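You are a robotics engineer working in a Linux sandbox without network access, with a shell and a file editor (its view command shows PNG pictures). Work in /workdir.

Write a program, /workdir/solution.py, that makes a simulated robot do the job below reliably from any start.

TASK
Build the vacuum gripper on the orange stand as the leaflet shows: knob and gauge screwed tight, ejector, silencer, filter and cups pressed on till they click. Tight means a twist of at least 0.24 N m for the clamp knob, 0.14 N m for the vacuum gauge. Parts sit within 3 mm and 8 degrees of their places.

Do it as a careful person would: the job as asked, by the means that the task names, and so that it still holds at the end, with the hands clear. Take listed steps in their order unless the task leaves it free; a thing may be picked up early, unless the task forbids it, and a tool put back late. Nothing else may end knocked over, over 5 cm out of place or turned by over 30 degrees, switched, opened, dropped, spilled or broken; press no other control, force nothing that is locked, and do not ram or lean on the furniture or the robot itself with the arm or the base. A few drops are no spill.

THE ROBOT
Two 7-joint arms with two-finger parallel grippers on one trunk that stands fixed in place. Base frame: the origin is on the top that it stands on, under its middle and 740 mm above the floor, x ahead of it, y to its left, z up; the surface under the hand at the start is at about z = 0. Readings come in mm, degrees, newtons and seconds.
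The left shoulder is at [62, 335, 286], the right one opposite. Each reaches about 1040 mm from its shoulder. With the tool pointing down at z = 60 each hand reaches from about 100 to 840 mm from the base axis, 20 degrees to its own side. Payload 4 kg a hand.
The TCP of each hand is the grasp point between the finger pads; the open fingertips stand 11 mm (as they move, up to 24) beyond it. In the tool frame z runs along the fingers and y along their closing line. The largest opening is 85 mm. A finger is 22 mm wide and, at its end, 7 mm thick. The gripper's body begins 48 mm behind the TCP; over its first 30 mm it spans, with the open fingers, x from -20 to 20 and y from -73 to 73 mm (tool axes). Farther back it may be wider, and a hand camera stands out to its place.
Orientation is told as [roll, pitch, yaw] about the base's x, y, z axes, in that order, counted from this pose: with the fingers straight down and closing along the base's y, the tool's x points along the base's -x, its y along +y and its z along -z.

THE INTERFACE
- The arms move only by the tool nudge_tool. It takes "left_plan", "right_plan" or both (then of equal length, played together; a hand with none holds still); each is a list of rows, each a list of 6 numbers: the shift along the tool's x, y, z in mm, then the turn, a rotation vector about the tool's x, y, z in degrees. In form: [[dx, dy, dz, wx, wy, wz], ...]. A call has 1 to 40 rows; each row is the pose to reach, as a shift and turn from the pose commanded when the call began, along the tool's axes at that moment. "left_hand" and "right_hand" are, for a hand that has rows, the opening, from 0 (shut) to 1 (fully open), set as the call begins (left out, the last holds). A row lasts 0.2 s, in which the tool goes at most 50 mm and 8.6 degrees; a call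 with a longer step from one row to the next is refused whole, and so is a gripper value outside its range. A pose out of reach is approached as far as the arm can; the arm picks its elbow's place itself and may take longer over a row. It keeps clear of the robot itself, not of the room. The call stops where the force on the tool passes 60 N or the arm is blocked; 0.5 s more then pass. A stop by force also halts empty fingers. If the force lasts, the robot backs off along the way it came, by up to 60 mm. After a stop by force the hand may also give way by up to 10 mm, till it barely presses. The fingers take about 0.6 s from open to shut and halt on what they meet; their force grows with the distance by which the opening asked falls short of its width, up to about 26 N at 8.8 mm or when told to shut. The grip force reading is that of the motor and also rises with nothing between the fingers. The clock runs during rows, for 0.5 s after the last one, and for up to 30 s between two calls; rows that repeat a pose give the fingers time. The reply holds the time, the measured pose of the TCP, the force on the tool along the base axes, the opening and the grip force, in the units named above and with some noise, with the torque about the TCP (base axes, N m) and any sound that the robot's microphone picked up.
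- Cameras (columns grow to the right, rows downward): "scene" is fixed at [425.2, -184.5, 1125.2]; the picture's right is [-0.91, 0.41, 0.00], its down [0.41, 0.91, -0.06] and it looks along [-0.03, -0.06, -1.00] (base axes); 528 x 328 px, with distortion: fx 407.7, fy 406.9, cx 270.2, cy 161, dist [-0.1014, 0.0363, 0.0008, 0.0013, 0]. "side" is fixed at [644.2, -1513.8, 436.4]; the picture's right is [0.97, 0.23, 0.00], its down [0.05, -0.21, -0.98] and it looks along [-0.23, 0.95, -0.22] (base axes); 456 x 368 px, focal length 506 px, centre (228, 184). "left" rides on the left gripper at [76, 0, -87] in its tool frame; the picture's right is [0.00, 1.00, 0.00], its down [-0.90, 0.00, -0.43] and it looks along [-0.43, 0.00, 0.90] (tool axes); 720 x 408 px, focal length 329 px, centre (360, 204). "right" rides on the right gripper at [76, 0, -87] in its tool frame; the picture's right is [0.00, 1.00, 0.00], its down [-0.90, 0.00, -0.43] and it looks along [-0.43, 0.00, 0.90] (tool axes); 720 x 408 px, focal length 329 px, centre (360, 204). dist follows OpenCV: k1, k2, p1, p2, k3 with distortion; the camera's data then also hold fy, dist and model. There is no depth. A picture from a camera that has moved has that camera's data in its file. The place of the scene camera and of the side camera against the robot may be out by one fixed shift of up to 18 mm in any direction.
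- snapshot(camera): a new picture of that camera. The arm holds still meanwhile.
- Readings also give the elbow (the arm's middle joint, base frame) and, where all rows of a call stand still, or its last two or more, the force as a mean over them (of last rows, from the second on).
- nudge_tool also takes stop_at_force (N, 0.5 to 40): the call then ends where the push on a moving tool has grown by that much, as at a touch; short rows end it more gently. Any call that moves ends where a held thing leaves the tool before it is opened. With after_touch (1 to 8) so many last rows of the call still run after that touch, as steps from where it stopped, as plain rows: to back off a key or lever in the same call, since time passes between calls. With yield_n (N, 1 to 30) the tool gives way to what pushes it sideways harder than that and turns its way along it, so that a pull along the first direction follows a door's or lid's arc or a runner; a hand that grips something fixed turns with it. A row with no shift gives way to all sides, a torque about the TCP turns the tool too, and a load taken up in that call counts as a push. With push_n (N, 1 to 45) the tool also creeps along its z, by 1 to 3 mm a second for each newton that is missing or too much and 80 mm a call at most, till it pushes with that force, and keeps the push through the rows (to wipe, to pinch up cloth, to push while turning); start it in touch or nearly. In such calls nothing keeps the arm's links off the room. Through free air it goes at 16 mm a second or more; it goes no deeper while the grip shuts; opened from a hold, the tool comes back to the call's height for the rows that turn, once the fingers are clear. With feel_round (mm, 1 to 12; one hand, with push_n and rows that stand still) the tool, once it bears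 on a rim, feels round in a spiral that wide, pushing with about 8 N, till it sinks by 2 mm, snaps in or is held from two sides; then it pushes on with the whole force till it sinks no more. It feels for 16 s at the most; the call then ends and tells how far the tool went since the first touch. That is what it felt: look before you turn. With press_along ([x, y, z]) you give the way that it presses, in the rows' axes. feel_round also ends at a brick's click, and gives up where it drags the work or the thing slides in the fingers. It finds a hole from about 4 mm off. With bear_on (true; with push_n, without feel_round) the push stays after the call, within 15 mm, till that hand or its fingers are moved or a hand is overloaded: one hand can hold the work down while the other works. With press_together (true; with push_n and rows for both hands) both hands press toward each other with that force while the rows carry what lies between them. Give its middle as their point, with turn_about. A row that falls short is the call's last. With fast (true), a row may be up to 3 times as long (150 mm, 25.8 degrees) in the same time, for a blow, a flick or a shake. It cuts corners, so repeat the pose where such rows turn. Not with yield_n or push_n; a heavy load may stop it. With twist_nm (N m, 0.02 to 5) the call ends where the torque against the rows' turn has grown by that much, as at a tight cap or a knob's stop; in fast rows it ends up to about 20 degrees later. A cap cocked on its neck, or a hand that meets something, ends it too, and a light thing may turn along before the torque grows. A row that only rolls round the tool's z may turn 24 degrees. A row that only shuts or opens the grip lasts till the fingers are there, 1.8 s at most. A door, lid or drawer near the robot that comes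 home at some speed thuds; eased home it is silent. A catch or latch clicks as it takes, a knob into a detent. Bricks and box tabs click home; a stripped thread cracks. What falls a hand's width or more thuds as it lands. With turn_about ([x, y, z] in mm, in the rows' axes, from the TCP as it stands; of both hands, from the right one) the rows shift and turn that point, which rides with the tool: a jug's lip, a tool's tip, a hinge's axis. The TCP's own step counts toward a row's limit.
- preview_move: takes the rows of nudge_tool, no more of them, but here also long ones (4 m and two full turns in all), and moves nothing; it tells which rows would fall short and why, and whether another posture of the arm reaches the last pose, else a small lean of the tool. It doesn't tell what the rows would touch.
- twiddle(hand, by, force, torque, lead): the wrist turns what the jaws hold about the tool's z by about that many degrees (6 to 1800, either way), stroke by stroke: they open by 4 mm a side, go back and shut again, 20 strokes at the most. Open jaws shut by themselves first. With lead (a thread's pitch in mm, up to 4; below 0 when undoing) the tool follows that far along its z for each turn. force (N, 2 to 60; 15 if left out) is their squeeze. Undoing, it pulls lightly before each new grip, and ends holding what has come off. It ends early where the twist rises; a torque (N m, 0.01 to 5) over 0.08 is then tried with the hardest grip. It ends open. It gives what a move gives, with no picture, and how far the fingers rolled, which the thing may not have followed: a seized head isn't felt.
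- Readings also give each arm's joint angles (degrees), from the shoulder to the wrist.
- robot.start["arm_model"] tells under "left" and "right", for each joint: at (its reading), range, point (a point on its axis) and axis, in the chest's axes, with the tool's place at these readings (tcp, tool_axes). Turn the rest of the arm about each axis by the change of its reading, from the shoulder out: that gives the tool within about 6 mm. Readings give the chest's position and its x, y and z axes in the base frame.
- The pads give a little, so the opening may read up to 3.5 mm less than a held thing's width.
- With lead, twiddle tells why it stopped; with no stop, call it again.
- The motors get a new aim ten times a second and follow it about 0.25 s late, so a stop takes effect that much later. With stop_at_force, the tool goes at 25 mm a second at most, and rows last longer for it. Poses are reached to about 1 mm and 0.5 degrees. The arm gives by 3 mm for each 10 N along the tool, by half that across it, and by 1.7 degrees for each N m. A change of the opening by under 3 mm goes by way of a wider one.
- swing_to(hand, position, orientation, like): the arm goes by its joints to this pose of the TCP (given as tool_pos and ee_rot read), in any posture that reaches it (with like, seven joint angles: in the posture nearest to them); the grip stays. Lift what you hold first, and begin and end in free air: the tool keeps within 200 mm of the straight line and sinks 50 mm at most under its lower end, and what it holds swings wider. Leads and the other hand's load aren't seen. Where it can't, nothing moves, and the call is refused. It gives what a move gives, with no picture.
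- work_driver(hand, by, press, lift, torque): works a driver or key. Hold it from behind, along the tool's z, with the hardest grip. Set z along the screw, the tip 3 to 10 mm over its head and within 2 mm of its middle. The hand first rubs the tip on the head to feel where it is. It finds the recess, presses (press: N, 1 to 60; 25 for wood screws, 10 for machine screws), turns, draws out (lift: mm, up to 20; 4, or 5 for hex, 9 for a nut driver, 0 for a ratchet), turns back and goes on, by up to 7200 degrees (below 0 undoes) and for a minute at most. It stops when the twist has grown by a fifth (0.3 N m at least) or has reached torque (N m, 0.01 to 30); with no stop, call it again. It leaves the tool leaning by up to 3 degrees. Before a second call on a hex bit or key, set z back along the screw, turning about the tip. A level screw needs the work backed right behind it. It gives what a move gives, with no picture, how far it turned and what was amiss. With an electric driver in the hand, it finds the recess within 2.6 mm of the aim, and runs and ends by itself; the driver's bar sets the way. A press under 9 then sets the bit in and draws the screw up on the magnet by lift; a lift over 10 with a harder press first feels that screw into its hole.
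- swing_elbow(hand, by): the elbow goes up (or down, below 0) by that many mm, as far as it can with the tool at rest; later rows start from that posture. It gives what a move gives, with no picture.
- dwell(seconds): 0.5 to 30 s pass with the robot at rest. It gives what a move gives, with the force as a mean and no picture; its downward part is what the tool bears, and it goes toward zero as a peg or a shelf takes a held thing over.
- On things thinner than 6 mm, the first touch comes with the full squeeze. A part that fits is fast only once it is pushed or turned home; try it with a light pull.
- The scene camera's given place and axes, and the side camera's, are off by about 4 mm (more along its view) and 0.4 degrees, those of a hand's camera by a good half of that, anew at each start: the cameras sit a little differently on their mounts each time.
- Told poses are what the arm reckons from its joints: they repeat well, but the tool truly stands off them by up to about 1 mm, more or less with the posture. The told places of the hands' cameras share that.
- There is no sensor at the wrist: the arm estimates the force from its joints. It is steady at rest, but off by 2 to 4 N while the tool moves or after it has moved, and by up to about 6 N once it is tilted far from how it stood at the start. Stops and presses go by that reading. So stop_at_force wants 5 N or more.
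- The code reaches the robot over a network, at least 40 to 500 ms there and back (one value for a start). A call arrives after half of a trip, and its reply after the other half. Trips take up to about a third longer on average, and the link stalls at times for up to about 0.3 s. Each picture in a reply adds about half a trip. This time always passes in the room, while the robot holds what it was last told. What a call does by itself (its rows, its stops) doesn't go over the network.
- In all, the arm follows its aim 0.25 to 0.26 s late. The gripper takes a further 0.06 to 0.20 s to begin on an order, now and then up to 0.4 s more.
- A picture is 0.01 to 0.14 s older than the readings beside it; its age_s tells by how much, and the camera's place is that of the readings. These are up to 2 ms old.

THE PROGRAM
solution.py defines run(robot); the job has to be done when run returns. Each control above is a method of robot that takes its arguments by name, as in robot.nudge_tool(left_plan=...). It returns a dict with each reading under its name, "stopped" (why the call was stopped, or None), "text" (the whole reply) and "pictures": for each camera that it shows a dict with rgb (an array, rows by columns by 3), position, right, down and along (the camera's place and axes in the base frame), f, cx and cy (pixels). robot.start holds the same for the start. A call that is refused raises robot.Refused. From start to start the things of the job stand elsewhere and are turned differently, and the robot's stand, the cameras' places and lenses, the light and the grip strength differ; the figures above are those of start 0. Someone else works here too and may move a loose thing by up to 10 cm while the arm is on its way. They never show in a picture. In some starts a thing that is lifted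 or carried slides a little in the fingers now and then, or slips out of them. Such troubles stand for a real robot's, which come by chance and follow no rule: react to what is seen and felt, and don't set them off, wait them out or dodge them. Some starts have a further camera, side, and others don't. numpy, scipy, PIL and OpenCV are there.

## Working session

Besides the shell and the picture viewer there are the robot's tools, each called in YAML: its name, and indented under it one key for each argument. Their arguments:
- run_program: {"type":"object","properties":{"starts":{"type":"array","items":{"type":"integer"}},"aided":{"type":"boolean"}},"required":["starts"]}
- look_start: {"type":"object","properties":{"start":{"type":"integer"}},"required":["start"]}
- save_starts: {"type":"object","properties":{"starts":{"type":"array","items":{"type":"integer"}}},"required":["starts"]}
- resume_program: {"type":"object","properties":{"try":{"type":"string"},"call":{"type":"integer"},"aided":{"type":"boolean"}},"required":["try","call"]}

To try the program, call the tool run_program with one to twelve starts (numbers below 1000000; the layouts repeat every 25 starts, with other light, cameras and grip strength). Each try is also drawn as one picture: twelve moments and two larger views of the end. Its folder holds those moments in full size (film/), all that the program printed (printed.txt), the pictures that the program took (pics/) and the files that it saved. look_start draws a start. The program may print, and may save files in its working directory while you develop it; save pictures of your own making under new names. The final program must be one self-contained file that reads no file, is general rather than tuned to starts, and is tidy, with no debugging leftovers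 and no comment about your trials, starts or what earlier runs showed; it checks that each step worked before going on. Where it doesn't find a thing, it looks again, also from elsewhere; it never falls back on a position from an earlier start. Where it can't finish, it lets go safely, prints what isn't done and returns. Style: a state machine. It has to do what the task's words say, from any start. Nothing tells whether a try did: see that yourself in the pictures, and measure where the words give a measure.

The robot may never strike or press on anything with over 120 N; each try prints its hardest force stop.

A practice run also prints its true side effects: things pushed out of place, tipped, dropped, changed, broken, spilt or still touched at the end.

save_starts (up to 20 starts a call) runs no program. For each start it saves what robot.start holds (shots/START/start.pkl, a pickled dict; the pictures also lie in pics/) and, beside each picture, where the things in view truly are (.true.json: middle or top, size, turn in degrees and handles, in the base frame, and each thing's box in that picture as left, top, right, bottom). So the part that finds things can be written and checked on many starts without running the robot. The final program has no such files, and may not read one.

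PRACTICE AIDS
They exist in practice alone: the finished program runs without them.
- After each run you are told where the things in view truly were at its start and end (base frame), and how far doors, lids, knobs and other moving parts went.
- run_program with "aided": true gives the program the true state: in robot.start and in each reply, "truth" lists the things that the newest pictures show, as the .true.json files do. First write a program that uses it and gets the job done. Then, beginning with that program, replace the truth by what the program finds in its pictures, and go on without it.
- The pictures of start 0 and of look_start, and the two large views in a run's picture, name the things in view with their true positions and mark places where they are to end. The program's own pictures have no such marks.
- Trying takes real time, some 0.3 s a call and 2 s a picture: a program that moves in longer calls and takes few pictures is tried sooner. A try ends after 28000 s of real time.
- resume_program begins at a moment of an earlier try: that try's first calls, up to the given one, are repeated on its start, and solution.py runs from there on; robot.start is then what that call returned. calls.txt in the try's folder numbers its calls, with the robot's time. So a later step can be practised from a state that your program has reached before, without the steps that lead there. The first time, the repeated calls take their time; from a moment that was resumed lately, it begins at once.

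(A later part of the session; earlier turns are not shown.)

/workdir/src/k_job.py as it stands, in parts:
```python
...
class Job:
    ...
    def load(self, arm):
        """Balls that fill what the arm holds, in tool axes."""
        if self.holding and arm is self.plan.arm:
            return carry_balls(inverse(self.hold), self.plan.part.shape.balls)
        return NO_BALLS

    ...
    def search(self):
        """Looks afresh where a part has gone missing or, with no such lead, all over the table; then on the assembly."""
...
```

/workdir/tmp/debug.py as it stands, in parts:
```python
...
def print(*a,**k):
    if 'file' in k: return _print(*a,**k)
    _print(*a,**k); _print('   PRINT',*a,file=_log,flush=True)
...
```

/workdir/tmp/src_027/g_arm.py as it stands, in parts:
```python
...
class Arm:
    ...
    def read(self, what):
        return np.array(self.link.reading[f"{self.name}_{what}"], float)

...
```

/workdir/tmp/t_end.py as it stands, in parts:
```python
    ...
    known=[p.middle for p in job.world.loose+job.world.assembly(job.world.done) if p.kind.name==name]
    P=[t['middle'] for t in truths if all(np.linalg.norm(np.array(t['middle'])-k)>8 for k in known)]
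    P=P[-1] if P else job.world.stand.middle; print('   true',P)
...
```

```bash
cd /workdir && cat src/k_job.py
```

```text
# ---------------------------------------------------------------- the job

TOUCH = 8.0   # the push that tells of a touch
PLAY = 11.0   # how much wider than a part the fingers open to let it go
MOST_TRIES = Counter(setbacks=12, trips=24, looks=60, searches=12, verifications=8)   # within one step of the leaflet


class State(Enum):
    SURVEY = auto()
    CHOOSE = auto()
    SEARCH = auto()
    APPROACH = auto()
    GRASP = auto()
    CARRY = auto()
    SET_DOWN = auto()
    ALIGN = auto()
    INSERT = auto()
    SCREW = auto()
    PRESS = auto()
    VERIFY = auto()
    RETAKE = auto()
    RECOVER = auto()
    FINISH = auto()


class Job:
    """The state machine. Each state is the method of its name, and returns the next state."""

    def __init__(self, robot):
        self.link = Link(robot)
        self.arms = [Arm(self.link, "left"), Arm(self.link, "right")]
        self.world = World(self.arms)
        self.planner = Planner(self.arms, self.world)
        self.plan = None
        self.hold = None         # the tool's pose in the axes of the plan's part, while that is in the fingers
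        self.on_pin = None       # how high over its seat the part is, once it has left the fingers there
        self.felt_home = False   # whether it was felt to seat, to click or to come tight
        self.in_sight = None     # the loose part that the hand has just had a close look at
        self.lead = None         # the region in which a part has gone missing
        self.tries, self.alignments = Counter(), 0

    def run(self):
        state = State.SURVEY
        while state is not State.FINISH and self.tries["setbacks"] < MOST_TRIES["setbacks"] + 4:
            try:
                state = getattr(self, state.name.lower())()
            except Trouble as trouble:
                print(f"{state.name.lower()}: {trouble}")
                self.tries["setbacks"] += 1
                state = State.RECOVER
        self.finish()

    # -- the part in the fingers

    @property
    def holding(self):
        return self.hold is not None

    @property
    def held(self):
        return Thing.at(self.plan.part.kind, self.plan.arm.pose @ inverse(self.hold))

    def load(self, arm):
        """Balls that fill what the arm holds, in tool axes."""
        if self.holding and arm is self.plan.arm:
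            return carry_balls(inverse(self.hold), self.plan.part.shape.balls)
        return NO_BALLS

    def dropped(self):
        return self.holding and self.plan.arm.opening < 8

    def check_hold(self):
        if self.dropped():
            raise Trouble(f"the {self.plan.part.kind.name} has slipped out of the fingers")

    def take(self, tool):
        """Brings the open fingers to the pose and shuts them on the plan's part."""
        plan, arm, kind = self.plan, self.plan.arm, self.plan.part.kind
        arm.glide(tool, step=10, stop_at_force=TOUCH)
        if np.linalg.norm(difference(arm.pose, tool)[:3]) > 2.8:
            raise Trouble(f"the fingers met something on their way to the {kind.name}")
        arm.grip(0)
        found = arm.opening
        if not -4.5 < found - plan.width < 3.5:
            arm.grip(max(plan.opening, found + 8))
            raise Trouble(f"the fingers shut to {found:.0f} mm, which is not the {kind.name}")
        self.hold = plan.hold

    def let_go(self):
        self.plan.arm.grip(self.plan.width + PLAY)
        self.hold = None

    def measure_hold(self, view):
        """Fits the held part to the view, since it may have slid or turned between the pads."""
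        part = Body(self.plan.part.shape, view.tool @ inverse(self.hold))
        anchor, fits = frame(view.tool[:3, :3], part.middle), []
        opening = self.plan.arm.opening
        pad = carry(view.tool, grid(range(-11, 12, 2), [opening / 2], tip_length(opening) - np.arange(0, 35, 2)))
        for slip in (np.eye(4), *(shift(z=slide) for slide in (5, 10)), *(shift(slide) for slide in (-10, -5, 5, 10)),
                     *(turn(y=pitch) for pitch in (-12, 12))):
            guess = anchor @ slip @ inverse(anchor)
            move, share = fit_edges([view], [Body(part.shape, guess @ part.pose)], (3, 0.3, 3, 0.2, 4, 0.3),
                                    (8, 5, 3, 2, 1.5), anchor=guess @ anchor)
            touches = Body(part.shape, move @ guess @ part.pose).distance(pad).min() < 2
            fits.append((touches * share - 0.05 * bool(fits), move @ guess))
        _, move = max(fits, key=lambda fit: fit[0])
        change = difference(anchor, move @ anchor)
        if np.linalg.norm(change[:3]) < 2.5 and abs(change[4]) < 4:
            move, _ = fit_edges([view], [part], (1.5, 0.2, 0.6, 0.1, 0.5, 0.2), (6, 4, 3, 2, 1.5), anchor=anchor)
        self.hold = inverse(move @ part.pose) @ view.tool

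    def over_seat(self, height):
        """The tool's pose that has the part this high above its seat, as they were last seen."""
        plan = self.plan
        seat = self.world.seat(plan.step)
        yaw = 0 if plan.step.kind.sides else heading(plan.goal[:, 0]) - heading(seat[:, 0])
        return seat @ shift(z=height) @ turn(z=yaw) @ (self.hold if self.holding else plan.hold)

    def height(self):
        """How high above its seat the part is, by the pose of the tool."""
        return self.plan.arm.pose[2, 3] - self.over_seat(0)[2, 3]

    def atop(self):
        """Whether the part has come no further than the top of its pin."""
        return self.height() > self.plan.step.entry - 2.2 and not self.link.clicked

    def lower(self, depth):
        """Goes straight down till the part touches, or would be that far below its seat."""
        arm = self.plan.arm
        arm.glide(lifted(arm.aim, self.over_seat(-depth)[2, 3] - arm.aim[2, 3]), step=3, rest=0, stop_at_force=TOUCH)
        self.check_hold()

    # -- getting about

    def go(self, arm, pose, **options):
        """A straight move through free air, that has to arrive."""
        for _ in range(2):
            reply = arm.glide(pose, **options)
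            self.check_hold()
            if np.linalg.norm(difference(arm.pose, pose)) < 3:
                return
            if reply["stopped"]:
                break
            arm.aim = arm.pose
        raise Trouble(f"the {arm.name} hand fell short of its pose")

    def way_out(self, arm, pose, gap):
        """The nearest pose, straight up or back along the fingers, with the hand and its load that far clear of all."""
        hand, bodies = hand_balls(arm.opening), self.world.bodies()
        carried = np.r_[hand, self.load(arm)]
        least = clearance(carry_balls(pose, hand), bodies, 4) - 2
        poses = [pose]
        for back in (UP, -pose[:3, 2]):
            poses += itertools.takewhile(
                lambda pose: arm.reaches(pose, 2) and clearance(carry_balls(pose, hand), bodies) > least,
                (shift(*back * distance) @ pose for distance in range(10, 161, 10)))
        return max(poses, key=lambda pose: clearance(carry_balls(pose, carried), [LITTER, *bodies], gap))

    def rise(self, arm, gap=28):
        pose = self.way_out(arm, arm.aim, gap)
        if pose is not arm.aim:
            arm.glide(pose, step=15, rest=0)
            self.check_hold()

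    def travel(self, arm, target):
        """Swings the arm to the target, round all that is known, and by another way if one fails."""
        self.rise(arm)
        obstacles, barred = [LITTER, *self.world.bodies(), *self.planner.other(arm).bodies()], []
        while len(barred) < 4 and (way := arm.route(target, obstacles, self.load(arm), barred)):
            for pose in way:
                try:
                    arm.swing(pose)
                except Trouble:
                    barred.append(np.r_[arm.read("joint angles"), arm.chain.solve(pose)])
                    break
                finally:
                    self.check_hold()
            else:
                return
        raise Trouble(f"there is no clear way for the {arm.name} arm")

    def park(self, arm):
        if np.linalg.norm(difference(arm.aim, self.planner.parking[arm])) > 10:
            self.travel(arm, self.planner.parking[arm])

    def set_out(self, arm, opening):
        """Clears the other arm away and opens this one's fingers in free air."""
        self.park(self.planner.other(arm))
        if abs(arm.opening - opening) > 3:
            self.rise(arm)
            arm.grip(opening)

    def come_to(self, arm, pose):
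        """Brings the hand to the pose, the last stretch in a straight line."""
        way = difference(arm.aim, pose)
        if apart(arm.aim[:3, 3], pose[:3, 3]) > 12 or np.linalg.norm(way[3:]) > 16:
            self.travel(arm, self.way_out(arm, pose, 40))
        self.go(arm, pose)

    # -- looking

    def look(self, arm):
        view = arm.view(arm.picture(), self.planner.other(arm).bodies())
        view.judge_paints(arm.table_colour)
        return view

    def scan(self, region, height, views=()):
        """These views and further ones of the region, from as many places as it takes."""
        views, self.in_sight = list(views), None
        for arm, pose in self.planner.lookouts(region, height, views):
            try:
                self.set_out(arm, FULL_OPENING)
                self.travel(arm, pose)
            except Trouble as trouble:
                print(f"look round: {trouble}")
                continue
            views.append(self.look(arm))
            if region is EVERYWHERE:
                views[-1].expect(self.world.bodies())
                self.world.inland_map = np.maximum(self.world.inland_map, map_table(views))
        return views

    def doubt(self, part):
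        """Forgets where the part was, so that it is looked for round there."""
        self.world.loose.remove(part)
        self.lead = surroundings(part)

    def notice(self, views, region, held=None):
        """Notes what has changed in the region. A part that has left its place is looked for before the next trip."""
        for part in self.world.update(views, region, held):
            self.lead = surroundings(part)

    def look_closely(self, arm, part):
        """Checks from above that the part is where it is thought to be, and notes what has changed round it."""
        view = self.look(arm)
        if not self.world.confirm(view, part):
            self.doubt(part)
            raise Trouble(f"the {part.kind.name} isn't as it was")
        self.notice([view], (part.middle[:2], 90))
        self.in_sight = part

    # -- the states

    def survey(self):
        """Draws the hands back, calibrates their cameras and finds everything on the table."""
        world, views = self.world, []
        for arm in self.arms:
            arm.glide(lifted(arm.aim, max(350 - arm.aim[2, 3], 0)), rest=0, opening=FULL_OPENING)
            offset = arm.aim[:2, 3] - arm.chain.shoulder[:2]
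            arm.glide(shift(*unit(offset) * 300 - offset) @ arm.aim, step=45)
        for yaw in (0, 50, 100):
            for arm in self.arms:
                arm.swing(shift(270, 150 * arm.side - 50, 350) @ turn(z=arm.side * yaw) @ DOWNWARD)
            for arm in self.arms:
                picture = arm.picture()
                if arm.table_colour is None:
                    arm.lens = calibrate_lens([self.link.robot.start["pictures"][arm.name], picture])
                    arm.table_colour = arm.view(picture, ()).table_colour()
                views.append(arm.view(picture, self.planner.other(arm).bodies()))
                views[-1].judge_paints(arm.table_colour)
            if world.find_stand(views):
                break
        if not world.furniture:
            raise Trouble("the stand is nowhere to be seen")
        self.planner.choose_parking()
        world.expect(views)
        views = self.scan(EVERYWHERE, 300, views) + self.scan((world.stand.middle[:2], 90), 190)
        world.find_furniture(views)
        world.update(views, EVERYWHERE)
        return State.SEARCH if world.missing() else State.CHOOSE

    def choose(self):
        """Decides which part goes where next."""
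        last, self.plan = self.plan, None
        if self.world.done == len(LEAFLET) or self.tries - MOST_TRIES:
            return State.FINISH
        plan = self.plan = None if self.lead else self.planner.next_plan()
        if plan is None:
            return State.SEARCH
        way = difference(plan.arm.aim, plan.short_of_grasp(LOOK_RISE))
        there = np.linalg.norm(way[:3]) < 14 and np.linalg.norm(way[3:]) < 17
        return State.GRASP if there and plan.part is self.in_sight and plan.arm is last.arm else State.APPROACH

    def search(self):
        """Looks afresh where a part has gone missing or, with no such lead, all over the table; then on the assembly."""
        world, kind = self.world, LEAFLET[self.world.done].kind
        self.tries["searches"] += 1
        region, self.lead = self.lead or EVERYWHERE, None
        if region is EVERYWHERE:
            self.tries["searches"] += 2
            self.planner.failures.clear()
            world.loose = [part for part in world.loose if part.kind is not kind]
        views = self.scan(region, (260 if region is EVERYWHERE else 210) + 20 * (self.tries["searches"] // 3 % 3 - 1))
        if views:
            self.notice(views, region)
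        if world.missing() and apart(region[0], world.stand.middle) < region[1]:
            views = self.scan((world.stand.middle[:2], 120), 230, views)
            if views:
                world.find_fallen(views)
        return State.CHOOSE

    def approach(self):
        """Takes a close look at the part from a little short of its grasp."""
        plan = self.plan
        self.tries["looks"] += 1
        self.set_out(plan.arm, wide_opening(plan.part.kind))
        self.come_to(plan.arm, plan.short_of_grasp(LOOK_RISE))
        self.look_closely(plan.arm, plan.part)
        return State.CHOOSE

    def grasp(self):
        """Picks the part up."""
        plan = self.plan
        self.tries["trips"] += 1
        self.in_sight = None
        self.go(plan.arm, plan.short_of_grasp(LOOK_RISE - 12), opening=plan.opening)
        self.doubt(plan.part)
        self.take(plan.grasp)
        self.lead = None
        self.go(plan.arm, lifted(plan.grasp, LIFT), step=6, rest=0)
        return State.CARRY

    def carry(self):
        """Brings the part over its place. The frame hides the stand, so it stops beside it for a look."""
        plan, arm = self.plan, self.plan.arm
        if plan.step is None:
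            self.come_to(arm, lifted(plan.goal @ self.hold, 45))
            return State.SET_DOWN
        self.alignments = 0
        hover = plan.step.entry + HOVER
        asides = [shift(*plan.goal[:3, 1] * side) @ self.over_seat(hover + 20) for side in (-80, 80)]
        aside = next((pose for pose in asides if arm.reaches(pose, 8)), None)
        if plan.step.kind is FRAME and aside is not None:
            self.come_to(arm, aside)
            self.world.refit(self.look(arm), self.world.done, [self.held])
            self.go(arm, self.over_seat(hover + 20))
        self.come_to(arm, self.over_seat(hover))
        return State.ALIGN

    def set_down(self):
        """Stands the part on the table, and looks how it has come to rest."""
        plan, arm, world = self.plan, self.plan.arm, self.world
        view = self.look(arm)
        self.measure_hold(view)
        self.notice([view], (plan.goal[:2, 3], 70), self.held)
        part, tool = settled(plan.part.kind, plan.goal), plan.goal @ self.hold
        if clearance(part.balls(), world.loose) < 10:
            raise Trouble("the place on the table is taken")
        self.go(arm, lifted(tool, 14))
        arm.glide(lifted(tool, -5), step=3, rest=0, stop_at_force=6)
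        self.check_hold()
        self.let_go()
        world.loose.append(part)
        arm.glide(lifted(arm.aim, 25), step=8, rest=0)
        self.go(arm, lifted(tool, LOOK_RISE), opening=wide_opening(part.kind))
        self.look_closely(arm, part)
        return State.CHOOSE

    def align(self):
        """Measures the held part and its pin in one picture, and brings them in line."""
        arm, step = self.plan.arm, self.plan.step
        self.alignments += 1
        if self.alignments > 3:
            raise Trouble(f"the {step.kind.name} doesn't go onto its pin")
        view = self.look(arm)
        self.measure_hold(view)
        if step.kind is not FRAME:
            self.world.refit(view, self.world.done, [self.held])
        if tilt_of(self.hold) < 168 or not -6 < arm.opening - step.kind.width < 3:
            raise Trouble(f"the {step.kind.name} has turned in the fingers")
        self.go(arm, self.over_seat(step.entry + 4), step=5, rest=2)
        return State.INSERT

    def insert(self):
        """Lowers the part over its pin, and feels for the pin where the part lands on top of it."""
        arm, step = self.plan.arm, self.plan.step
        self.link.clicked = self.felt_home = False
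        self.lower(3)
        if self.height() > 2.5 if step.joint is Joint.LAID else self.atop():
            self.measure_hold(self.look(arm))
        if self.atop():
            arm.feel_round()
            self.check_hold()
            if self.atop():
                self.go(arm, self.over_seat(step.entry + HOVER), step=8)
                return State.ALIGN
            self.lower(3)
        self.on_pin = self.height()
        if step.joint is not Joint.LAID:
            return State.SCREW if step.joint is Joint.SCREWED else State.PRESS
        self.felt_home = self.on_pin < 2.5
        if not self.felt_home and self.tries["verifications"] % 3 == 2:
            self.tries["verifications"] += 1
            raise Trouble(f"the {step.kind.name} jams on its pin")
        self.let_go()
        return State.VERIFY

    def screw(self):
        """Takes the part anew, true to its thread, and turns it till it is tight."""
        arm, step = self.plan.arm, self.plan.step
        true = arm.aim @ inverse(self.hold) @ self.plan.hold
        self.let_go()
        self.go(arm, lifted(true, self.over_seat(self.on_pin)[2, 3] - true[2, 3]))
        stopped = None
        while not stopped and self.height() > -3:
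            stopped = self.link.call("twiddle", hand=arm.name, by=1080, force=15, torque=step.twist, lead=1.25)["stopped"]
            arm.aim = arm.pose
        self.felt_home = "torque asked" in (stopped or "")
        return State.VERIFY

    def press(self):
        """Presses the part on, a little harder each time, till it clicks."""
        for depth in (6, 9):
            if not self.link.clicked:
                self.lower(depth)
        self.let_go()
        self.felt_home = self.link.clicked
        return State.VERIFY

    def verify(self):
        """Looks whether the part sits at its place, from further sides if the first look leaves doubt."""
        arm, world, step = self.plan.arm, self.world, self.plan.step
        self.tries["verifications"] += 1
        above = max(step.entry, step.kind.shape.height - step.kind.tip) + 28
        arm.glide(lifted(arm.aim, max(above - self.height(), 0)), step=10)
        arm.grip(wide_opening(step.kind))
        sides = [pose for pose in (self.over_seat(above + 15) @ turn(z=yaw) for yaw in (70, -70)) if arm.reaches(pose)]
        sightings = []
        for side in (None, *sides):
            if side is not None:
                self.travel(arm, side)
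            view = self.look(arm)
            world.refit(view, world.done + 1)
            sightings.append(world.measure(view, step))
            share, height = sightings[-1]
            if share > 0.4 and height < 4 if self.felt_home else step.joint is Joint.LAID and share > 0.6 and height < 2:
                print(f"The {step.kind.name} is on.")
                world.done += 1
                self.on_pin, self.lead, self.tries = None, None, Counter()
                self.planner.failures.clear()
                return State.CHOOSE
        share, self.on_pin = max(sightings)
        if share > 0.55 and not self.tries - MOST_TRIES:
            return State.RETAKE
        self.on_pin, self.lead = None, (world.seat(step)[:2, 3], 200)
        raise Trouble(f"the {step.kind.name} isn't at its place")

    def retake(self):
        """Takes hold of a part that is on its pin but not home."""
        plan, tool = self.plan, self.over_seat(max(self.on_pin, 0))
        print(f"The {plan.step.kind.name} isn't home yet.")
        self.come_to(plan.arm, lifted(tool, LOOK_RISE - 12))
        plan.arm.grip(plan.step.kind.width + PLAY)
        self.take(tool)
        self.on_pin, self.alignments = None, 0
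        return State.INSERT

    def recover(self):
        """Gets the hands into free air. A part that is still held goes back to the table."""
        plan, self.in_sight = self.plan, None
        if self.dropped():
            self.hold, self.felt_home, self.lead = None, False, (plan.arm.pose[:2, 3], 200)
            self.on_pin = 0.0 if plan.step and apart(self.lead[0], plan.goal[:2, 3]) < 15 else None
        elif plan:
            self.planner.failures.append((plan.arm, plan.goal @ plan.hold if self.holding else plan.grasp))
        for arm in self.arms:
            arm.aim = arm.pose
            self.rise(arm, 40 if self.holding else 70)
        if self.holding:
            self.on_pin = None
            plan = replace(plan, part=self.held, start=self.held.pose, hold=self.hold, step=None)
            self.plan = replace(plan, goal=self.planner.free_place(plan))
            return State.FINISH if self.plan.goal is None else State.CARRY
        if self.on_pin is not None:
            return State.VERIFY
        return State.CHOOSE if self.planner.parking else State.SURVEY

    def finish(self):
        """Puts down what is held, takes the hands away and tells what is left to do."""
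        try:
            if self.holding:
                arm = self.plan.arm
                arm.glide(lifted(arm.aim, -arm.aim[2, 3]), step=12, rest=0, stop_at_force=TOUCH)
                self.let_go()
            for arm in self.planner.parking:
                self.park(arm)
        except Trouble as trouble:
            print(f"finish: {trouble}")
        left = [step.kind.name for step in LEAFLET[self.world.done:]]
        print(f"Not done: {', '.join(left)}." if left else "The vacuum gripper is built.")


def run(robot):
    Job(robot).run()
```

```bash
cd /workdir && cat tmp/dev.py tmp/debug.py tmp/x_drop.py tmp/mk.sh tmp/rep.py tmp/lg.sh; ls runs | tail -15; ls runs/029_start700 | head
```

```text
import sys,pickle,glob,time,os
sys.path.insert(0,'/workdir/tmp')
def load(upto='z'):
    return ''.join(open(f).read() for f in sorted(glob.glob('/workdir/src/*.py')) if os.path.basename(f)[0]<=upto)
def start(s): return pickle.load(open(f'/workdir/shots/{s}/start.pkl','rb'))
def tiles(T,n,name='/workdir/tmp/show.png'):
    import numpy as np,cv2
    T=list(T); h=max(t.shape[0] for t in T); w=max(t.shape[1] for t in T)
    T=[np.pad(t,((0,h-t.shape[0]+2),(0,w-t.shape[1]+2),(0,0))) for t in T]
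    while len(T)%n: T.append(T[0]*0)
    cv2.imwrite(name,np.vstack([np.hstack(T[i:i+n]) for i in range(0,len(T),n)])[...,::-1])
def overlay(g,view,bodies,hiders=(),size=500,pad=8,box=None):
    import numpy as np,cv2
    P=[]
    for b in bodies:
        e=b.shape.edges(g['carry'](g['inverse'](b.pose),view.eye)); P.append(g['carry'](b.pose,e[:,:3]))
    P=np.vstack(P); P=P[view.shows(P,[*bodies,*hiders])]; uv=view.project(P)
    if len(uv)==0: return np.zeros((10,10,3),np.uint8)
    lo=np.maximum(uv.min(0).astype(int)-pad,0); hi=uv.max(0).astype(int)+pad+1
    if box: lo,hi=np.array(box[:2]),np.array(box[2:])
    im=view.rgb[lo[1]:hi[1],lo[0]:hi[0]]; k=size/max(im.shape[:2])
    im=cv2.resize(im,None,fx=k,fy=k,interpolation=cv2.INTER_CUBIC)
    for a in (uv-lo+.5)*k-.5: cv2.circle(im,tuple(np.round(a).astype(int)),1,(0,255,255),-1)
    return im
def mkview(g,pic,pos,lens,width=85.0):
    import numpy as np
    tool=g['frame'](np.array([pic['right'],pic['down'],pic['along']]).T@g['LENS'][:3,:3].T,pos)
    v=g['View'](pic,tool@lens,[g['Body'](g['finger_shape'](min(width,85)),tool)]); v.tool=tool
    return v
def ortho(v,c,half,z,res=0.5,yaw=0):
    import numpy as np,cv2
    a=np.arange(-half[0],half[0],res); b=np.arange(-half[1],half[1],res)
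    X,Y=np.meshgrid(a,-b); co,si=np.cos(np.radians(yaw)),np.sin(np.radians(yaw))
    P=np.stack([c[0]+co*X-si*Y,c[1]+si*X+co*Y,0*X+z],-1)
    im=cv2.remap(v.rgb,v.project(P).astype(np.float32),None,cv2.INTER_CUBIC)
    for t in np.arange(-400,401,20):
        u=int(round((t+half[0])/res)); w=int(round((half[1]-t)/res))
        if 0<=u<im.shape[1]: im[:6,u]=255; im[-6:,u]=255; cv2.putText(im,str(t),(u-10,18),0,.33,(0,0,255),1)
        if 0<=w<im.shape[0]: im[w,:6]=255; im[w,-6:]=255; cv2.putText(im,str(t),(8,w+4),0,.33,(0,0,255),1)
    return im
def logs(run):
    out={}
    for d in sorted(glob.glob(f'/workdir/runs/{run}_start*')):
        if os.path.exists(d+'/log.pkl'): out[int(d.split('start')[1])]=pickle.load(open(d+'/log.pkl','rb'))
    return out
class FakeRobot:
    class Refused(Exception): pass
    def __init__(s,start): s.start=start
def mkviews(g,L,cal=2):
    link=g['Link'](FakeRobot(L['start'])); arms={h:g['Arm'](link,h) for h in ('left','right')}; V=[]
    for h,a in arms.items():
        a.lens=g['calibrate_lens']([L['start']['pictures'][h]]+[e['pic'] for e in L['log'] if e['hand']==h][:cal-1])
    for e in L['log']:
        link.reading=e['reading']; a=arms[e['hand']]; o=arms['left' if e['hand']=='right' else 'right']
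        v=a.view(e['pic'],o.bodies()); v.hand=e['hand']
        if a.table_colour is None: a.table_colour=v.table_colour()
        v.judge_paints(a.table_colour); V.append(v)
    return arms,V
def harness(g):
    src=open('/workdir/tmp/debug.py').read(); exec(src[src.index('KINDS='):src.index('def _wrap')],g)
def folder(d): return d if d.startswith('/') else f'/workdir/runs/{d}'
def job_of(g,d,frozen=None,reading=None):
    job=g['Job'](FakeRobot(pickle.load(open(folder(d)+'/first.pkl','rb'))))
    if frozen: g['thaw'](job,frozen)
    if reading: job.link.reading=reading
    return job
def pic(d,n): return pickle.load(open(f'{folder(d)}/p{n:03d}.pkl','rb'))
def view_of(g,d,n,lens=None):
    e=pic(d,n); job=job_of(g,d,e['job'],e['reading']); a=job.arms[e['hand']=='right']
    if lens: a.lens,a.table_colour=lens[e['hand']=='right'][1:]
    v=a.view(e['pic'],job.planner.other(a).bodies()); v.judge_paints(a.table_colour); v.hand=e['hand']
    return job,v,e
def survey_views(g,d):
    f=sorted(glob.glob(folder(d)+'/s*_choose.pkl'))[0]; J=pickle.load(open(f,'rb'))['job']; V=[]; n=1
    while os.path.exists(f'{folder(d)}/p{n:03d}.pkl') and pic(d,n)['state']=='survey': V.append(view_of(g,d,n,J['arms'])[1]); n+=1
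    return job_of(g,d,J),V
def crops(V,P,r=45,size=200):
    import numpy as np,cv2
    T=[]
    for i,v in enumerate(V):
        u=v.project(np.array(P,float))
        if v.contains(u,-10):
            k=r*v.focal/np.linalg.norm(v.eye-P); M=np.array([[2*k/size,0,u[0]-k],[0,2*k/size,u[1]-k]])
            im=cv2.warpAffine(v.rgb,M,(size,size),flags=cv2.INTER_CUBIC|cv2.WARP_INVERSE_MAP); cv2.putText(im,str(i+1),(3,12),0,.4,(0,0,255),1); T.append(im)
    return T


# ======== development harness
import pickle,time,os,sys,traceback
np.set_printoptions(suppress=True,precision=1,linewidth=200)
DBG=dict(n=0,pics=0,job=None,state=None,t0=time.time())
_log=open('log.txt','w')
def dlog(*a): print(*a,file=_log,flush=True)
def _extra(r):
    keys=('clock','left_','right_','chest')
    return ' | '.join(l for l in r['text'].split('\n') if l and not l.startswith(keys) and 'joints allow' not in l)[:260]
_call=Link.call
def call(self,control,**k):
    t=time.time(); DBG['n']+=1
    try: r=_call(self,control,**k)
    except Trouble as e: dlog(DBG['n'],control,'REFUSED',e,np.round(self.reading[k['hand']+'_joint angles']) if 'hand' in k else '',np.round(k.get('like',0))); raise
    h=k.get('hand') or ('left' if 'left_plan' in k else 'right'); G=lambda w:np.array(r[f'{h}_{w}'])
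    o={a:(round(b,2) if isinstance(b,float) else b) for a,b in k.items() if a not in('hand','position','orientation','like','press_along') and not a.endswith('plan')}
    dlog(f"{DBG['n']:4d} t={r['clock']:.0f}/{time.time()-t:.1f} {control[:5]} {h[0]} {o or ''} p={G('tool_pos')} r={G('ee_rot')} F={G('force')} w={G('width')}",(G('joint angles').round() if control=='swing_to' or len(k.get(h+'_plan',()))>=20 else ''),_extra(r))
    return r
Link.call=call
def picture(self):
    r=self.link.robot.snapshot(camera=self.name); DBG['n']+=1; DBG['pics']+=1; job=DBG['job']
    e=dict(hand=self.name,pic=r['pictures'][self.name],reading={k:v for k,v in self.link.reading.items() if k not in('pictures','arm_model')},truth=r.get('truth'),state=DBG['state'],n=DBG['n'],job=freeze(job))
    pickle.dump(e,open(f"p{DBG['pics']:03d}.pkl",'wb')); dlog(f"{DBG['n']:4d} picture {DBG['pics']} {self.name} {DBG['state']}"); DBG['truth']=r.get('truth')
    return e['pic']
Arm.picture=picture
KINDS={k.name:k for k in list(globals().values()) if isinstance(k,Kind)}
def freeze(job):
    T=lambda t:(t.kind.name,t.pose,t.quality); w=job.world; p=job.plan
    return dict(done=w.done,furniture=[T(t) for t in w.furniture],loose=[T(t) for t in w.loose],leaflet=w.leaflet,frame=w.frame_pose,inland=np.minimum(w.inland_map,255).astype(np.uint8),
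      arms=[(a.aim,a.lens,a.table_colour) for a in job.arms],hold=job.hold,on_pin=job.on_pin,felt=job.felt_home,lead=job.lead,
      plan=p and dict(arm=p.arm.name,part=T(p.part),start=p.start,hold=p.hold,back=p.back,width=p.width,opening=p.opening,tilt=p.tilt,goal=p.goal,step=p.step and LEAFLET.index(p.step)))
def thaw(job,f):
    T=lambda t:Thing.at(KINDS[t[0]],t[1],t[2]); w=job.world
    w.done=f['done']; w.furniture=[T(t) for t in f['furniture']]; w.loose=[T(t) for t in f['loose']]; w.stand=w.furniture[0] if w.furniture else None
    w.leaflet=f['leaflet']; w.frame_pose=f['frame']; w.inland_map=f['inland'].astype(float)
    if w.leaflet is not None: w.room+=leaflet_bodies(w.leaflet); job.planner.choose_parking()
    for a,s in zip(job.arms,f['arms']): a.aim,a.lens,a.table_colour=s
    p=f['plan']; job.hold=f['hold'] if 'hold' in f else (p['hold'] if f['holding'] else None); job.on_pin=f.get('on_pin'); job.felt_home=f.get('felt',False); job.lead=f.get('lead')
    if p:
        part=next((t for t in w.loose if t.kind.name==p['part'][0] and np.allclose(t.pose,p['part'][1])),None) or T(p['part'])
        job.plan=Plan(job.arms[p['arm']=='right'],part,p['start'],p['hold'],p.get('back',UP),p.get('width',part.kind.width),p['opening'],p['tilt'],9,0,p['goal'],None if p['step'] is None else LEAFLET[p['step']])
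def say(t): return f"{t.kind.name.split()[-1]}{t.middle.round().astype(int)}"+(f"t{tilt_of(t.pose):.0f}" if tilt_of(t.pose)>3 else '')+f"q{t.quality:.2f}"
def _wrap(name):
    f=getattr(Job,name)
    def g(self):
        DBG['job']=self; DBG['state']=name; t=time.process_time(); n=DBG['n']
        if name!='survey': pickle.dump(dict(job=freeze(self),state=name),open(f's{n:04d}_{name}.pkl','wb'))
        dlog(f"== {name} (step {self.world.done}, call {n}, real {time.time()-DBG['t0']:.0f})")
        if DBG.get('stop') and DBG['stop'](self,name): return State.FINISH
        try: r=f(self)
        except Trouble as e: dlog('   TROUBLE',e); raise
        p=self.plan
        if name=='choose' and p: dlog(f"   plan {p.arm.name} {say(p.part)} slant {180-tilt_of(p.hold):.0f} open {p.opening} gap {p.gap:.0f}{'' if p.back[2]>.99 else ' aslant'} ->",'step' if p.step else p.goal[:3,3],f'cpu {time.process_time()-t:.1f}')
        if name in('survey','search'): dlog('   ',' '.join(say(t) for t in self.world.furniture+self.world.loose),f'cpu {time.process_time()-t:.1f}')
        if name=='align': dlog('   hold',difference(p.hold,self.hold),'seat',self.world.seat(p.step)[:3,3],round(heading(self.world.seat(p.step)[:,0]),1))
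        if name=='insert': dlog(f'   height {self.on_pin} clicked {self.link.clicked}')
        return r
    setattr(Job,name,g)
for _s in State:
    if _s is not State.FINISH: _wrap(_s.name.lower())
_measure=World.measure
def measure(self,view,step):
    r=_measure(self,view,step); dlog(f'   measure {step.kind.name} share {r[0]:.2f} height {r[1]:.1f}'); return r
World.measure=measure
_mh=Job.measure_hold
def mh(self,view):
    _mh(self,view); d=difference(self.plan.hold,self.hold)
    if np.linalg.norm(d)>2.5: dlog('   SLID',self.plan.part.kind.name,d)
Job.measure_hold=mh
_print=print
def print(*a,**k):
    if 'file' in k: return _print(*a,**k)
    _print(*a,**k); _print('   PRINT',*a,file=_log,flush=True)
RESUME=None
def run(robot):
    if RESUME:
        folder,name=RESUME; first=pickle.load(open(f'/workdir/runs/{folder}/first.pkl','rb')); now=robot.start
        class R:
            start={**first,**{k:v for k,v in now.items() if k!='pictures'}}
            def __getattr__(s,k): return getattr(robot,k)
        pickle.dump(first,open('first.pkl','wb'))
        job=Job(R()); s=pickle.load(open(f'/workdir/runs/{folder}/{name}.pkl','rb')); thaw(job,s['job']); DBG['n']=int(name[1:5])
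        job.survey=lambda:State[s['state'].upper()]
    else:
        pickle.dump(robot.start,open('first.pkl','wb')); job=Job(robot)
    DBG['job']=job
    try: job.run()
    except Exception: dlog(traceback.format_exc()); raise

# ======== stress test: the harness lets parts fall over the assembly
_carry=Job.carry; DROP=dict(seen=set(),rng=None)
def carry_and_drop(self):
    r=_carry(self); plan=self.plan; arm=plan.arm
    if DROP['rng'] is None: DROP['rng']=np.random.default_rng(int(self.link.robot.start['pictures']['left']['rgb'].sum())%100000)
    rng=DROP['rng']
    if r is State.ALIGN and self.world.done not in DROP['seen']:
        DROP['seen'].add(self.world.done)
        if rng.random()<DROP_P:
            a=rng.uniform(0,2*np.pi); d=rng.uniform(8,70); up=lifted(arm.aim,rng.uniform(20,45)); there=shift(d*np.cos(a),d*np.sin(a))@up
            carried=np.r_[hand_balls(arm.opening+12),self.load(arm)]
            if arm.reaches(there) and all(clearance(carry_balls(shift(f*d*np.cos(a),f*d*np.sin(a))@up,carried),self.world.bodies())>6 for f in (0,.33,.66,1)):
                arm.glide(up); arm.glide(there); arm.grip(plan.width+12); arm.glide(lifted(there,15)); arm.grip(0)
                dlog('   INJECTED',plan.part.kind.name,carry(inverse(self.world.stand.pose),self.held.middle)); self.check_hold()
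    return r
Job.carry=carry_and_drop
DROP_P=0.4
#!/bin/bash
# mk.sh [extra python lines]
cd /workdir; cat src/*.py tmp/debug.py > solution.py; for l in "$@"; do echo "$l" >> solution.py; done
cd tmp && python3 -c "import sys; sys.path.insert(0,'..'); import solution" && echo built
import sys,glob,re
for run in sys.argv[1:]:
  for d in sorted(glob.glob(f'/workdir/runs/{run}*')):
    L=open(d+'/log.txt').read().split('\n'); n=0; st=''; ev=[]; sh=[]; tw=[]; clicks=0; moves=0
    for l in L:
        m=re.match(r'\s*(\d+) ',l)
        if m: n=int(m.group(1))
        if l.startswith('=='): st=l.split()[1]; moves+=st=='set_down'
        if 'TROUBLE' in l: ev.append(f'{n} {st}: '+l.split('TROUBLE')[1].strip()[:58])
        elif 'REFUSED' in l: ev.append(f'{n} {st}: REFUSED')
        elif 'SLID' in l: ev.append(f'{n} '+re.sub(r' +',' ',l.strip()))
        elif "isn't home" in l or 'look round' in l or 'Traceback' in l or 'finish:' in l: ev.append(f'{n} '+l.strip()[:70])
        elif 'feel_round' in l: ev.append(f'{n} feel '+l.split('touch:')[-1][-24:])
        elif '   measure' in l: sh.append(l.split('share')[1].replace(' height ','/').strip().lstrip('0'))
        elif ' twidd ' in l: tw.append(('T' if 'torque asked' in l else '-' if 'stopped' not in l else '?'))
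        if 'heard' in l:
            h=l.split('heard:')[1][:50]
            if re.search('snap|click',h) and 'pop' not in h: clicks+=1
            else: ev.append(f'{n} heard{h}')
    print(d.split('/')[-1],'clicks',clicks,'twiddle',''.join(tw),'moves',moves,'shares',' '.join(sh))
    for e in ev: print('    ',e)
#!/bin/bash
# lg.sh run from to [width]: the log between two call numbers
awk -v a=$2 -v b=$3 '{ if ($1 ~ /^[0-9]+$/) n=$1; if (n>=a && n<=b) print }' /workdir/runs/$1/log.txt | sed -e 's/the force on the tool changed by as much as was asked.*/FORCE/; s/  */ /g; s/\[ /[/g; s/ F=\[[^]]*\]//; s/ t=[0-9]*\/[0-9.]*//; s/, real [0-9]*//; s/\.0\b//g' | cut -c1-${4:-200}
028_start618
028_start620
028_start621
029_start700
029_start701
029_start702
029_start703
029_start704
029_start705
029_start706
029_start713
029_start716
029_start719
029_start722
029_start723
calls.txt
film
film.png
first.pkl
log.txt
p001.pkl
p002.pkl
p003.pkl
p004.pkl
p005.pkl
```

```bash
cd /workdir/tmp && python3 - <<'E'
import pickle
e=pickle.load(open('/workdir/runs/029_start723/p030.pkl','rb'))
print(e['truth'][:3])
E
grep -n "INJECTED" /workdir/runs/029_start7*/log.txt | cut -d/ -f4- | cut -c1-100
```

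```text
[{'name': 'adapter plate', 'centre': [302.0, -151.0, 46.0], 'size': [54.0, 54.0, 12.0], 'yaw': -90.0, 'tilt': 0, 'foot_top_z': [40.0, 52.0]}, {'name': 'gripper frame', 'centre': [213.0, 177.0, 29.0], 'size': [202.0, 122.0, 58.0], 'yaw': 74.0, 'tilt': 0, 'foot_top_z': [0.0, 58.0]}, {'name': 'washer', 'centre': [149.0, -184.0, 15.0], 'size': [24.0, 24.0, 4.0], 'yaw': -72.0, 'tilt': 0, 'foot_top_z': [13.0, 17.0]}]
029_start700/log.txt:204:   INJECTED gripper frame [-19.2  -0.5 156.8]
029_start701/log.txt:242:   INJECTED adapter plate [ 21.6   1.5 133. ]
029_start701/log.txt:381:   INJECTED gripper frame [ 39.3   9.  172.2]
029_start702/log.txt:283:   INJECTED clamp knob [  1.9 -23.4 152.7]
029_start702/log.txt:642:   INJECTED stem sleeve [100.5 -80.  179. ]
029_start703/log.txt:199:   INJECTED washer [-14.5 -15.6 138.4]
029_start703/log.txt:475:   INJECTED vacuum gauge [ 99.   55.1 152.6]
029_start703/log.txt:653:   INJECTED silencer [-35.5  52.2 175.1]
029_start703/log.txt:848:   INJECTED air filter [-141.9   31.7  138.2]
029_start703/log.txt:1010:   INJECTED stem sleeve [100.9   4.8 195. ]
029_start704/log.txt:380:   INJECTED vacuum gauge [ 60.7  40.3 141.1]
029_start705/log.txt:366:   INJECTED silencer [-22.4 -10.8 159.1]
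029_start706/log.txt:358:   INJECTED ejector [-15.1  48.  146.7]
029_start706/log.txt:621:   INJECTED stem sleeve [-142.8   24.   188.3]
029_start706/log.txt:764:   INJECTED suction cup [ 47.7 -25.3 174.2]
029_start713/log.txt:154:   INJECTED gripper frame [-35.1 -51.5 167.1]
029_start716/log.txt:194:   INJECTED adapter plate [ 11.7  19.3 147.5]
029_start716/log.txt:267:   INJECTED gripper frame [ 18.7  13.6 165.1]
029_start719/log.txt:188:   INJECTED washer [-57.   -0.5 144.7]
029_start722/log.txt:175:   INJECTED adapter plate [-45.5   7.5 149.4]
029_start722/log.txt:623:   INJECTED stem sleeve [ 76.1 -81.4 179.7]
029_start722/log.txt:800:   INJECTED suction cup [ 65.3  -4.  182.2]
029_start723/log.txt:212:   INJECTED gripper frame [  0.   60.7 168.8]
```

```bash
cd /workdir/tmp && sed -i "s/t\['middle'\]/t['centre']/g" t_end.py && export OMP_NUM_THREADS=1 && python3 t_end.py 029 700 701 713 716 723
```

```text
029_start700 INJECTED gripper frame [-19.2  -0.5 156.8] [32, 33, 34, 35] [[], [], [], []] []
   true [339.0, -124.0, 75.0]
029_start701 INJECTED gripper frame [ 39.3   9.  172.2] [57, 58, 59, 60] [[], [], [], []] []
   true [294.0, -313.0, 78.0]
029_start713 INJECTED gripper frame [-35.1 -51.5 167.1] [26, 27, 28, 29] [['frame[291 175 36]t5q0.80'], ['frame[291 176 36]t5q0.78'], ['frame[292 175 37]t5q0.81'], ['frame[290 176 36]t6q0.76']] []
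   true [291.0, 175.0, 36.0]
029_start716 INJECTED gripper frame [ 18.7  13.6 165.1] [46, 47, 48, 49] [[], [], [], []] []
   true [378.0, 49.0, 35.0]
029_start723 INJECTED gripper frame [  0.   60.7 168.8] [32, 33, 34, 35] [[], [], [], []] []
   true [381.0, -150.0, 29.0]
```

View /workdir/tmp/show.png

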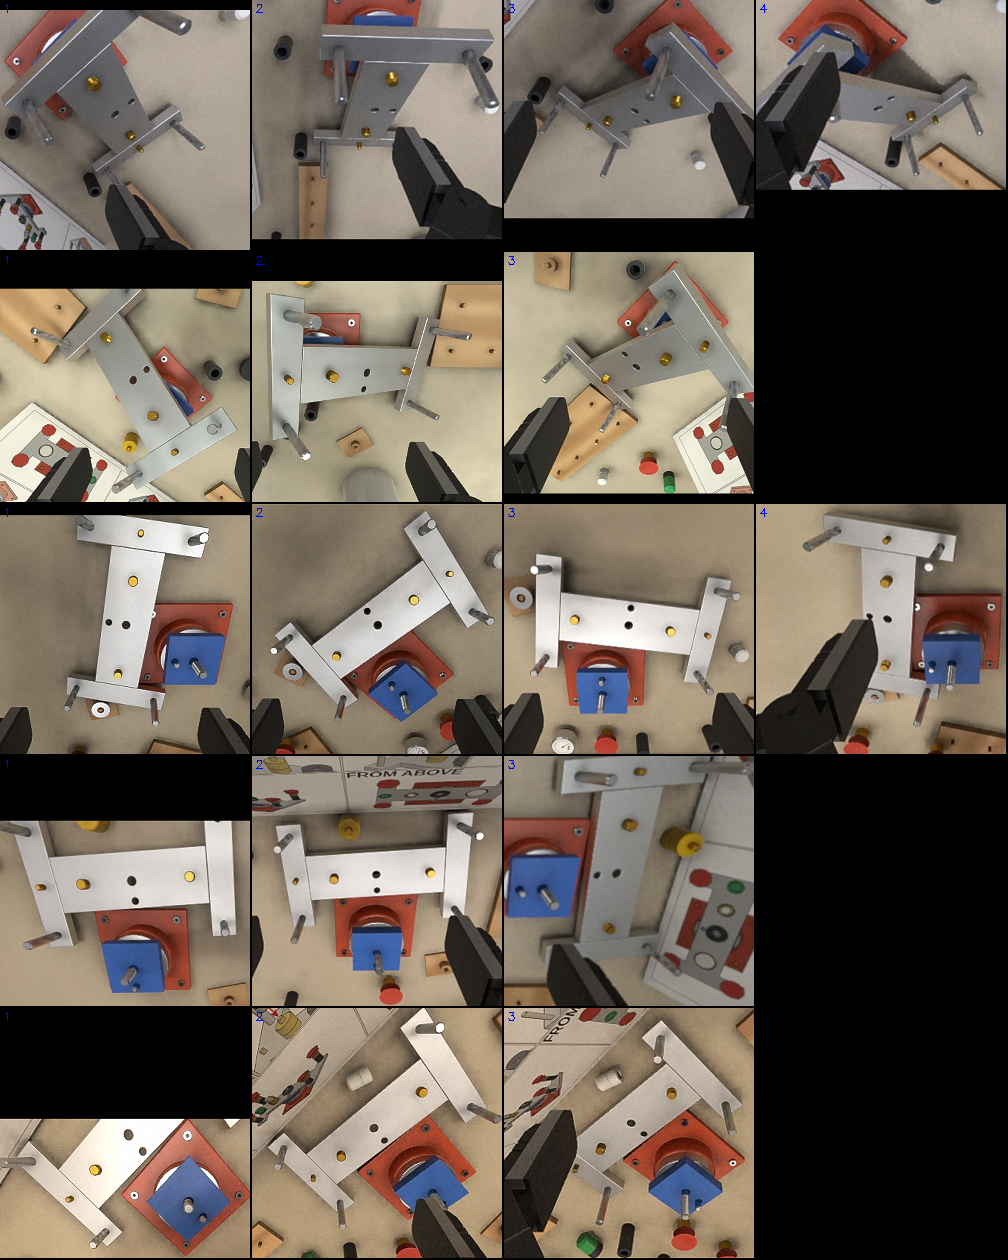

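```bash
cd /workdir && python3 - <<'E'
import glob,re
n=0
for d in sorted(glob.glob('runs/02[0-8]_*')):
    try: L=open(d+'/log.txt').read().split('\n')
    except: continue
    n+=1
    for i,l in enumerate(L):
        if 'slipped out' in l and 'TROUBLE' in l:
            j=max(k for k in range(i) if L[k].startswith('== grasp') or L[k].startswith('== retake') or k==0)
            st=[x for x in L[:i] if x.startswith('==')][-1].split()[1]
            calls=[x for x in L[j:i] if re.match(r'\s*\d+ t=',x)]
            ps=[re.search(r't=(\d+).* p=\[([^]]*)\]',c) for c in calls]
            stand=re.search(r'stand\[([^]]*)\]','\n'.join(L))
            print(d[5:],l.split('the ')[1].split(' has')[0],st,'calls',len(calls),'t',int(ps[-1][1])-int(ps[min(2,len(ps)-1)][1]),'from',re.sub(' +',' ',ps[min(2,len(ps)-1)][2]),'at',re.sub(' +',' ',ps[-1][2]),'stand',stand and stand[1], 'built' in L[-2]+L[-3])
print(n)
E
```

```text
020_start302 stem sleeve carry calls 6 t 4 from  269.8 -108.6 39.6 at 459.2 -79.8 129.3 stand  301 -250   39 True
020_start313 washer carry calls 5 t 2 from 196.9 117.4 37.9 at 197. 119.2 94.2 stand 320 104  41 True
021_start405 air filter carry calls 5 t 2 from  151.3 -178. 33.6 at  151.3 -178.8 96.3 stand  352 -100   40 True
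021_start412 washer carry calls 7 t 7 from  246.4 -207.8 37.2 at  352. -100.2 153.8 stand  352 -100   40 True
022_start416 washer carry calls 7 t 5 from 203.3 82.1 38.9 at 150.2 179. 68.3 stand 319 104  41 True
022_start417 suction cup carry calls 6 t 15 from  420.8 -191.9 31.3 at  449.4 -140.9 105.5 stand 352 -99  40 True
022_start420 adapter plate carry calls 5 t 3 from  285.8 -281.2 21.6 at  285.5 -281.2 83.8 stand  392 -175   41 True
022_start423 gripper frame carry calls 5 t 3 from 212.5 176.4 22.6 at 212.6 177.4 84.9 stand  301 -150   40 True
022_start443 suction cup carry calls 6 t 8 from  21.4 -94.6 27.9 at  81.3 205.2 359.9 stand 320 104  40 True
027_start469 stem sleeve carry calls 6 t 7 from 326.6 192.5 40.5 at 385.3 85.2 147.9 stand  351 -201   40 True
027_start501 vacuum gauge carry calls 5 t 3 from  292.2 -516.2 44.1 at  291.9 -516. 96.3 stand  301 -250   39 True
027_start502 vacuum gauge carry calls 5 t 2 from  470.6 -583. 27.1 at  470.8 -583.2 89.3 stand  302 -249   40 True
027_start504 stem sleeve carry calls 6 t 5 from 354.5 240.7 49.6 at 325.7 44.1 190.1 stand  352 -100   41 True
028_start608 adapter plate carry calls 5 t 4 from  201. -377.4 24.5 at  200.5 -376.9 86.8 stand  302 -150   41 True
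028_start608 adapter plate carry calls 6 t 5 from  201.9 -378.4 25.6 at  462.9 -399.5 99.3 stand  302 -150   41 True
028_start610 air filter carry calls 6 t 5 from  182.7 -272.8 26.7 at  188.1 -216.1 102.1 stand  352 -200   40 True
028_start610 gripper frame grasp calls 5 t 2 from 212.2 131.6 21.9 at 213.1 132. 35.7 stand  352 -200   40 True
028_start611 washer grasp calls 4 t 1 from  181.8 -277.6 36.5 at  181.6 -277.8 48.6 stand  302 -150   39 True
028_start614 stem sleeve carry calls 6 t 5 from 230.1 -60.1 40.  at 303.9 -11.5 199.8 stand  351 -100   41 True
028_start614 stem sleeve carry calls 6 t 7 from 257.3 -37. 39.8 at 224.7 -96.6 129.3 stand  351 -100   41 True
028_start621 suction cup carry calls 6 t 7 from  555.7 -423.7 31.  at  421.2 -236.2 168.4 stand  352 -100   40 True
56
```

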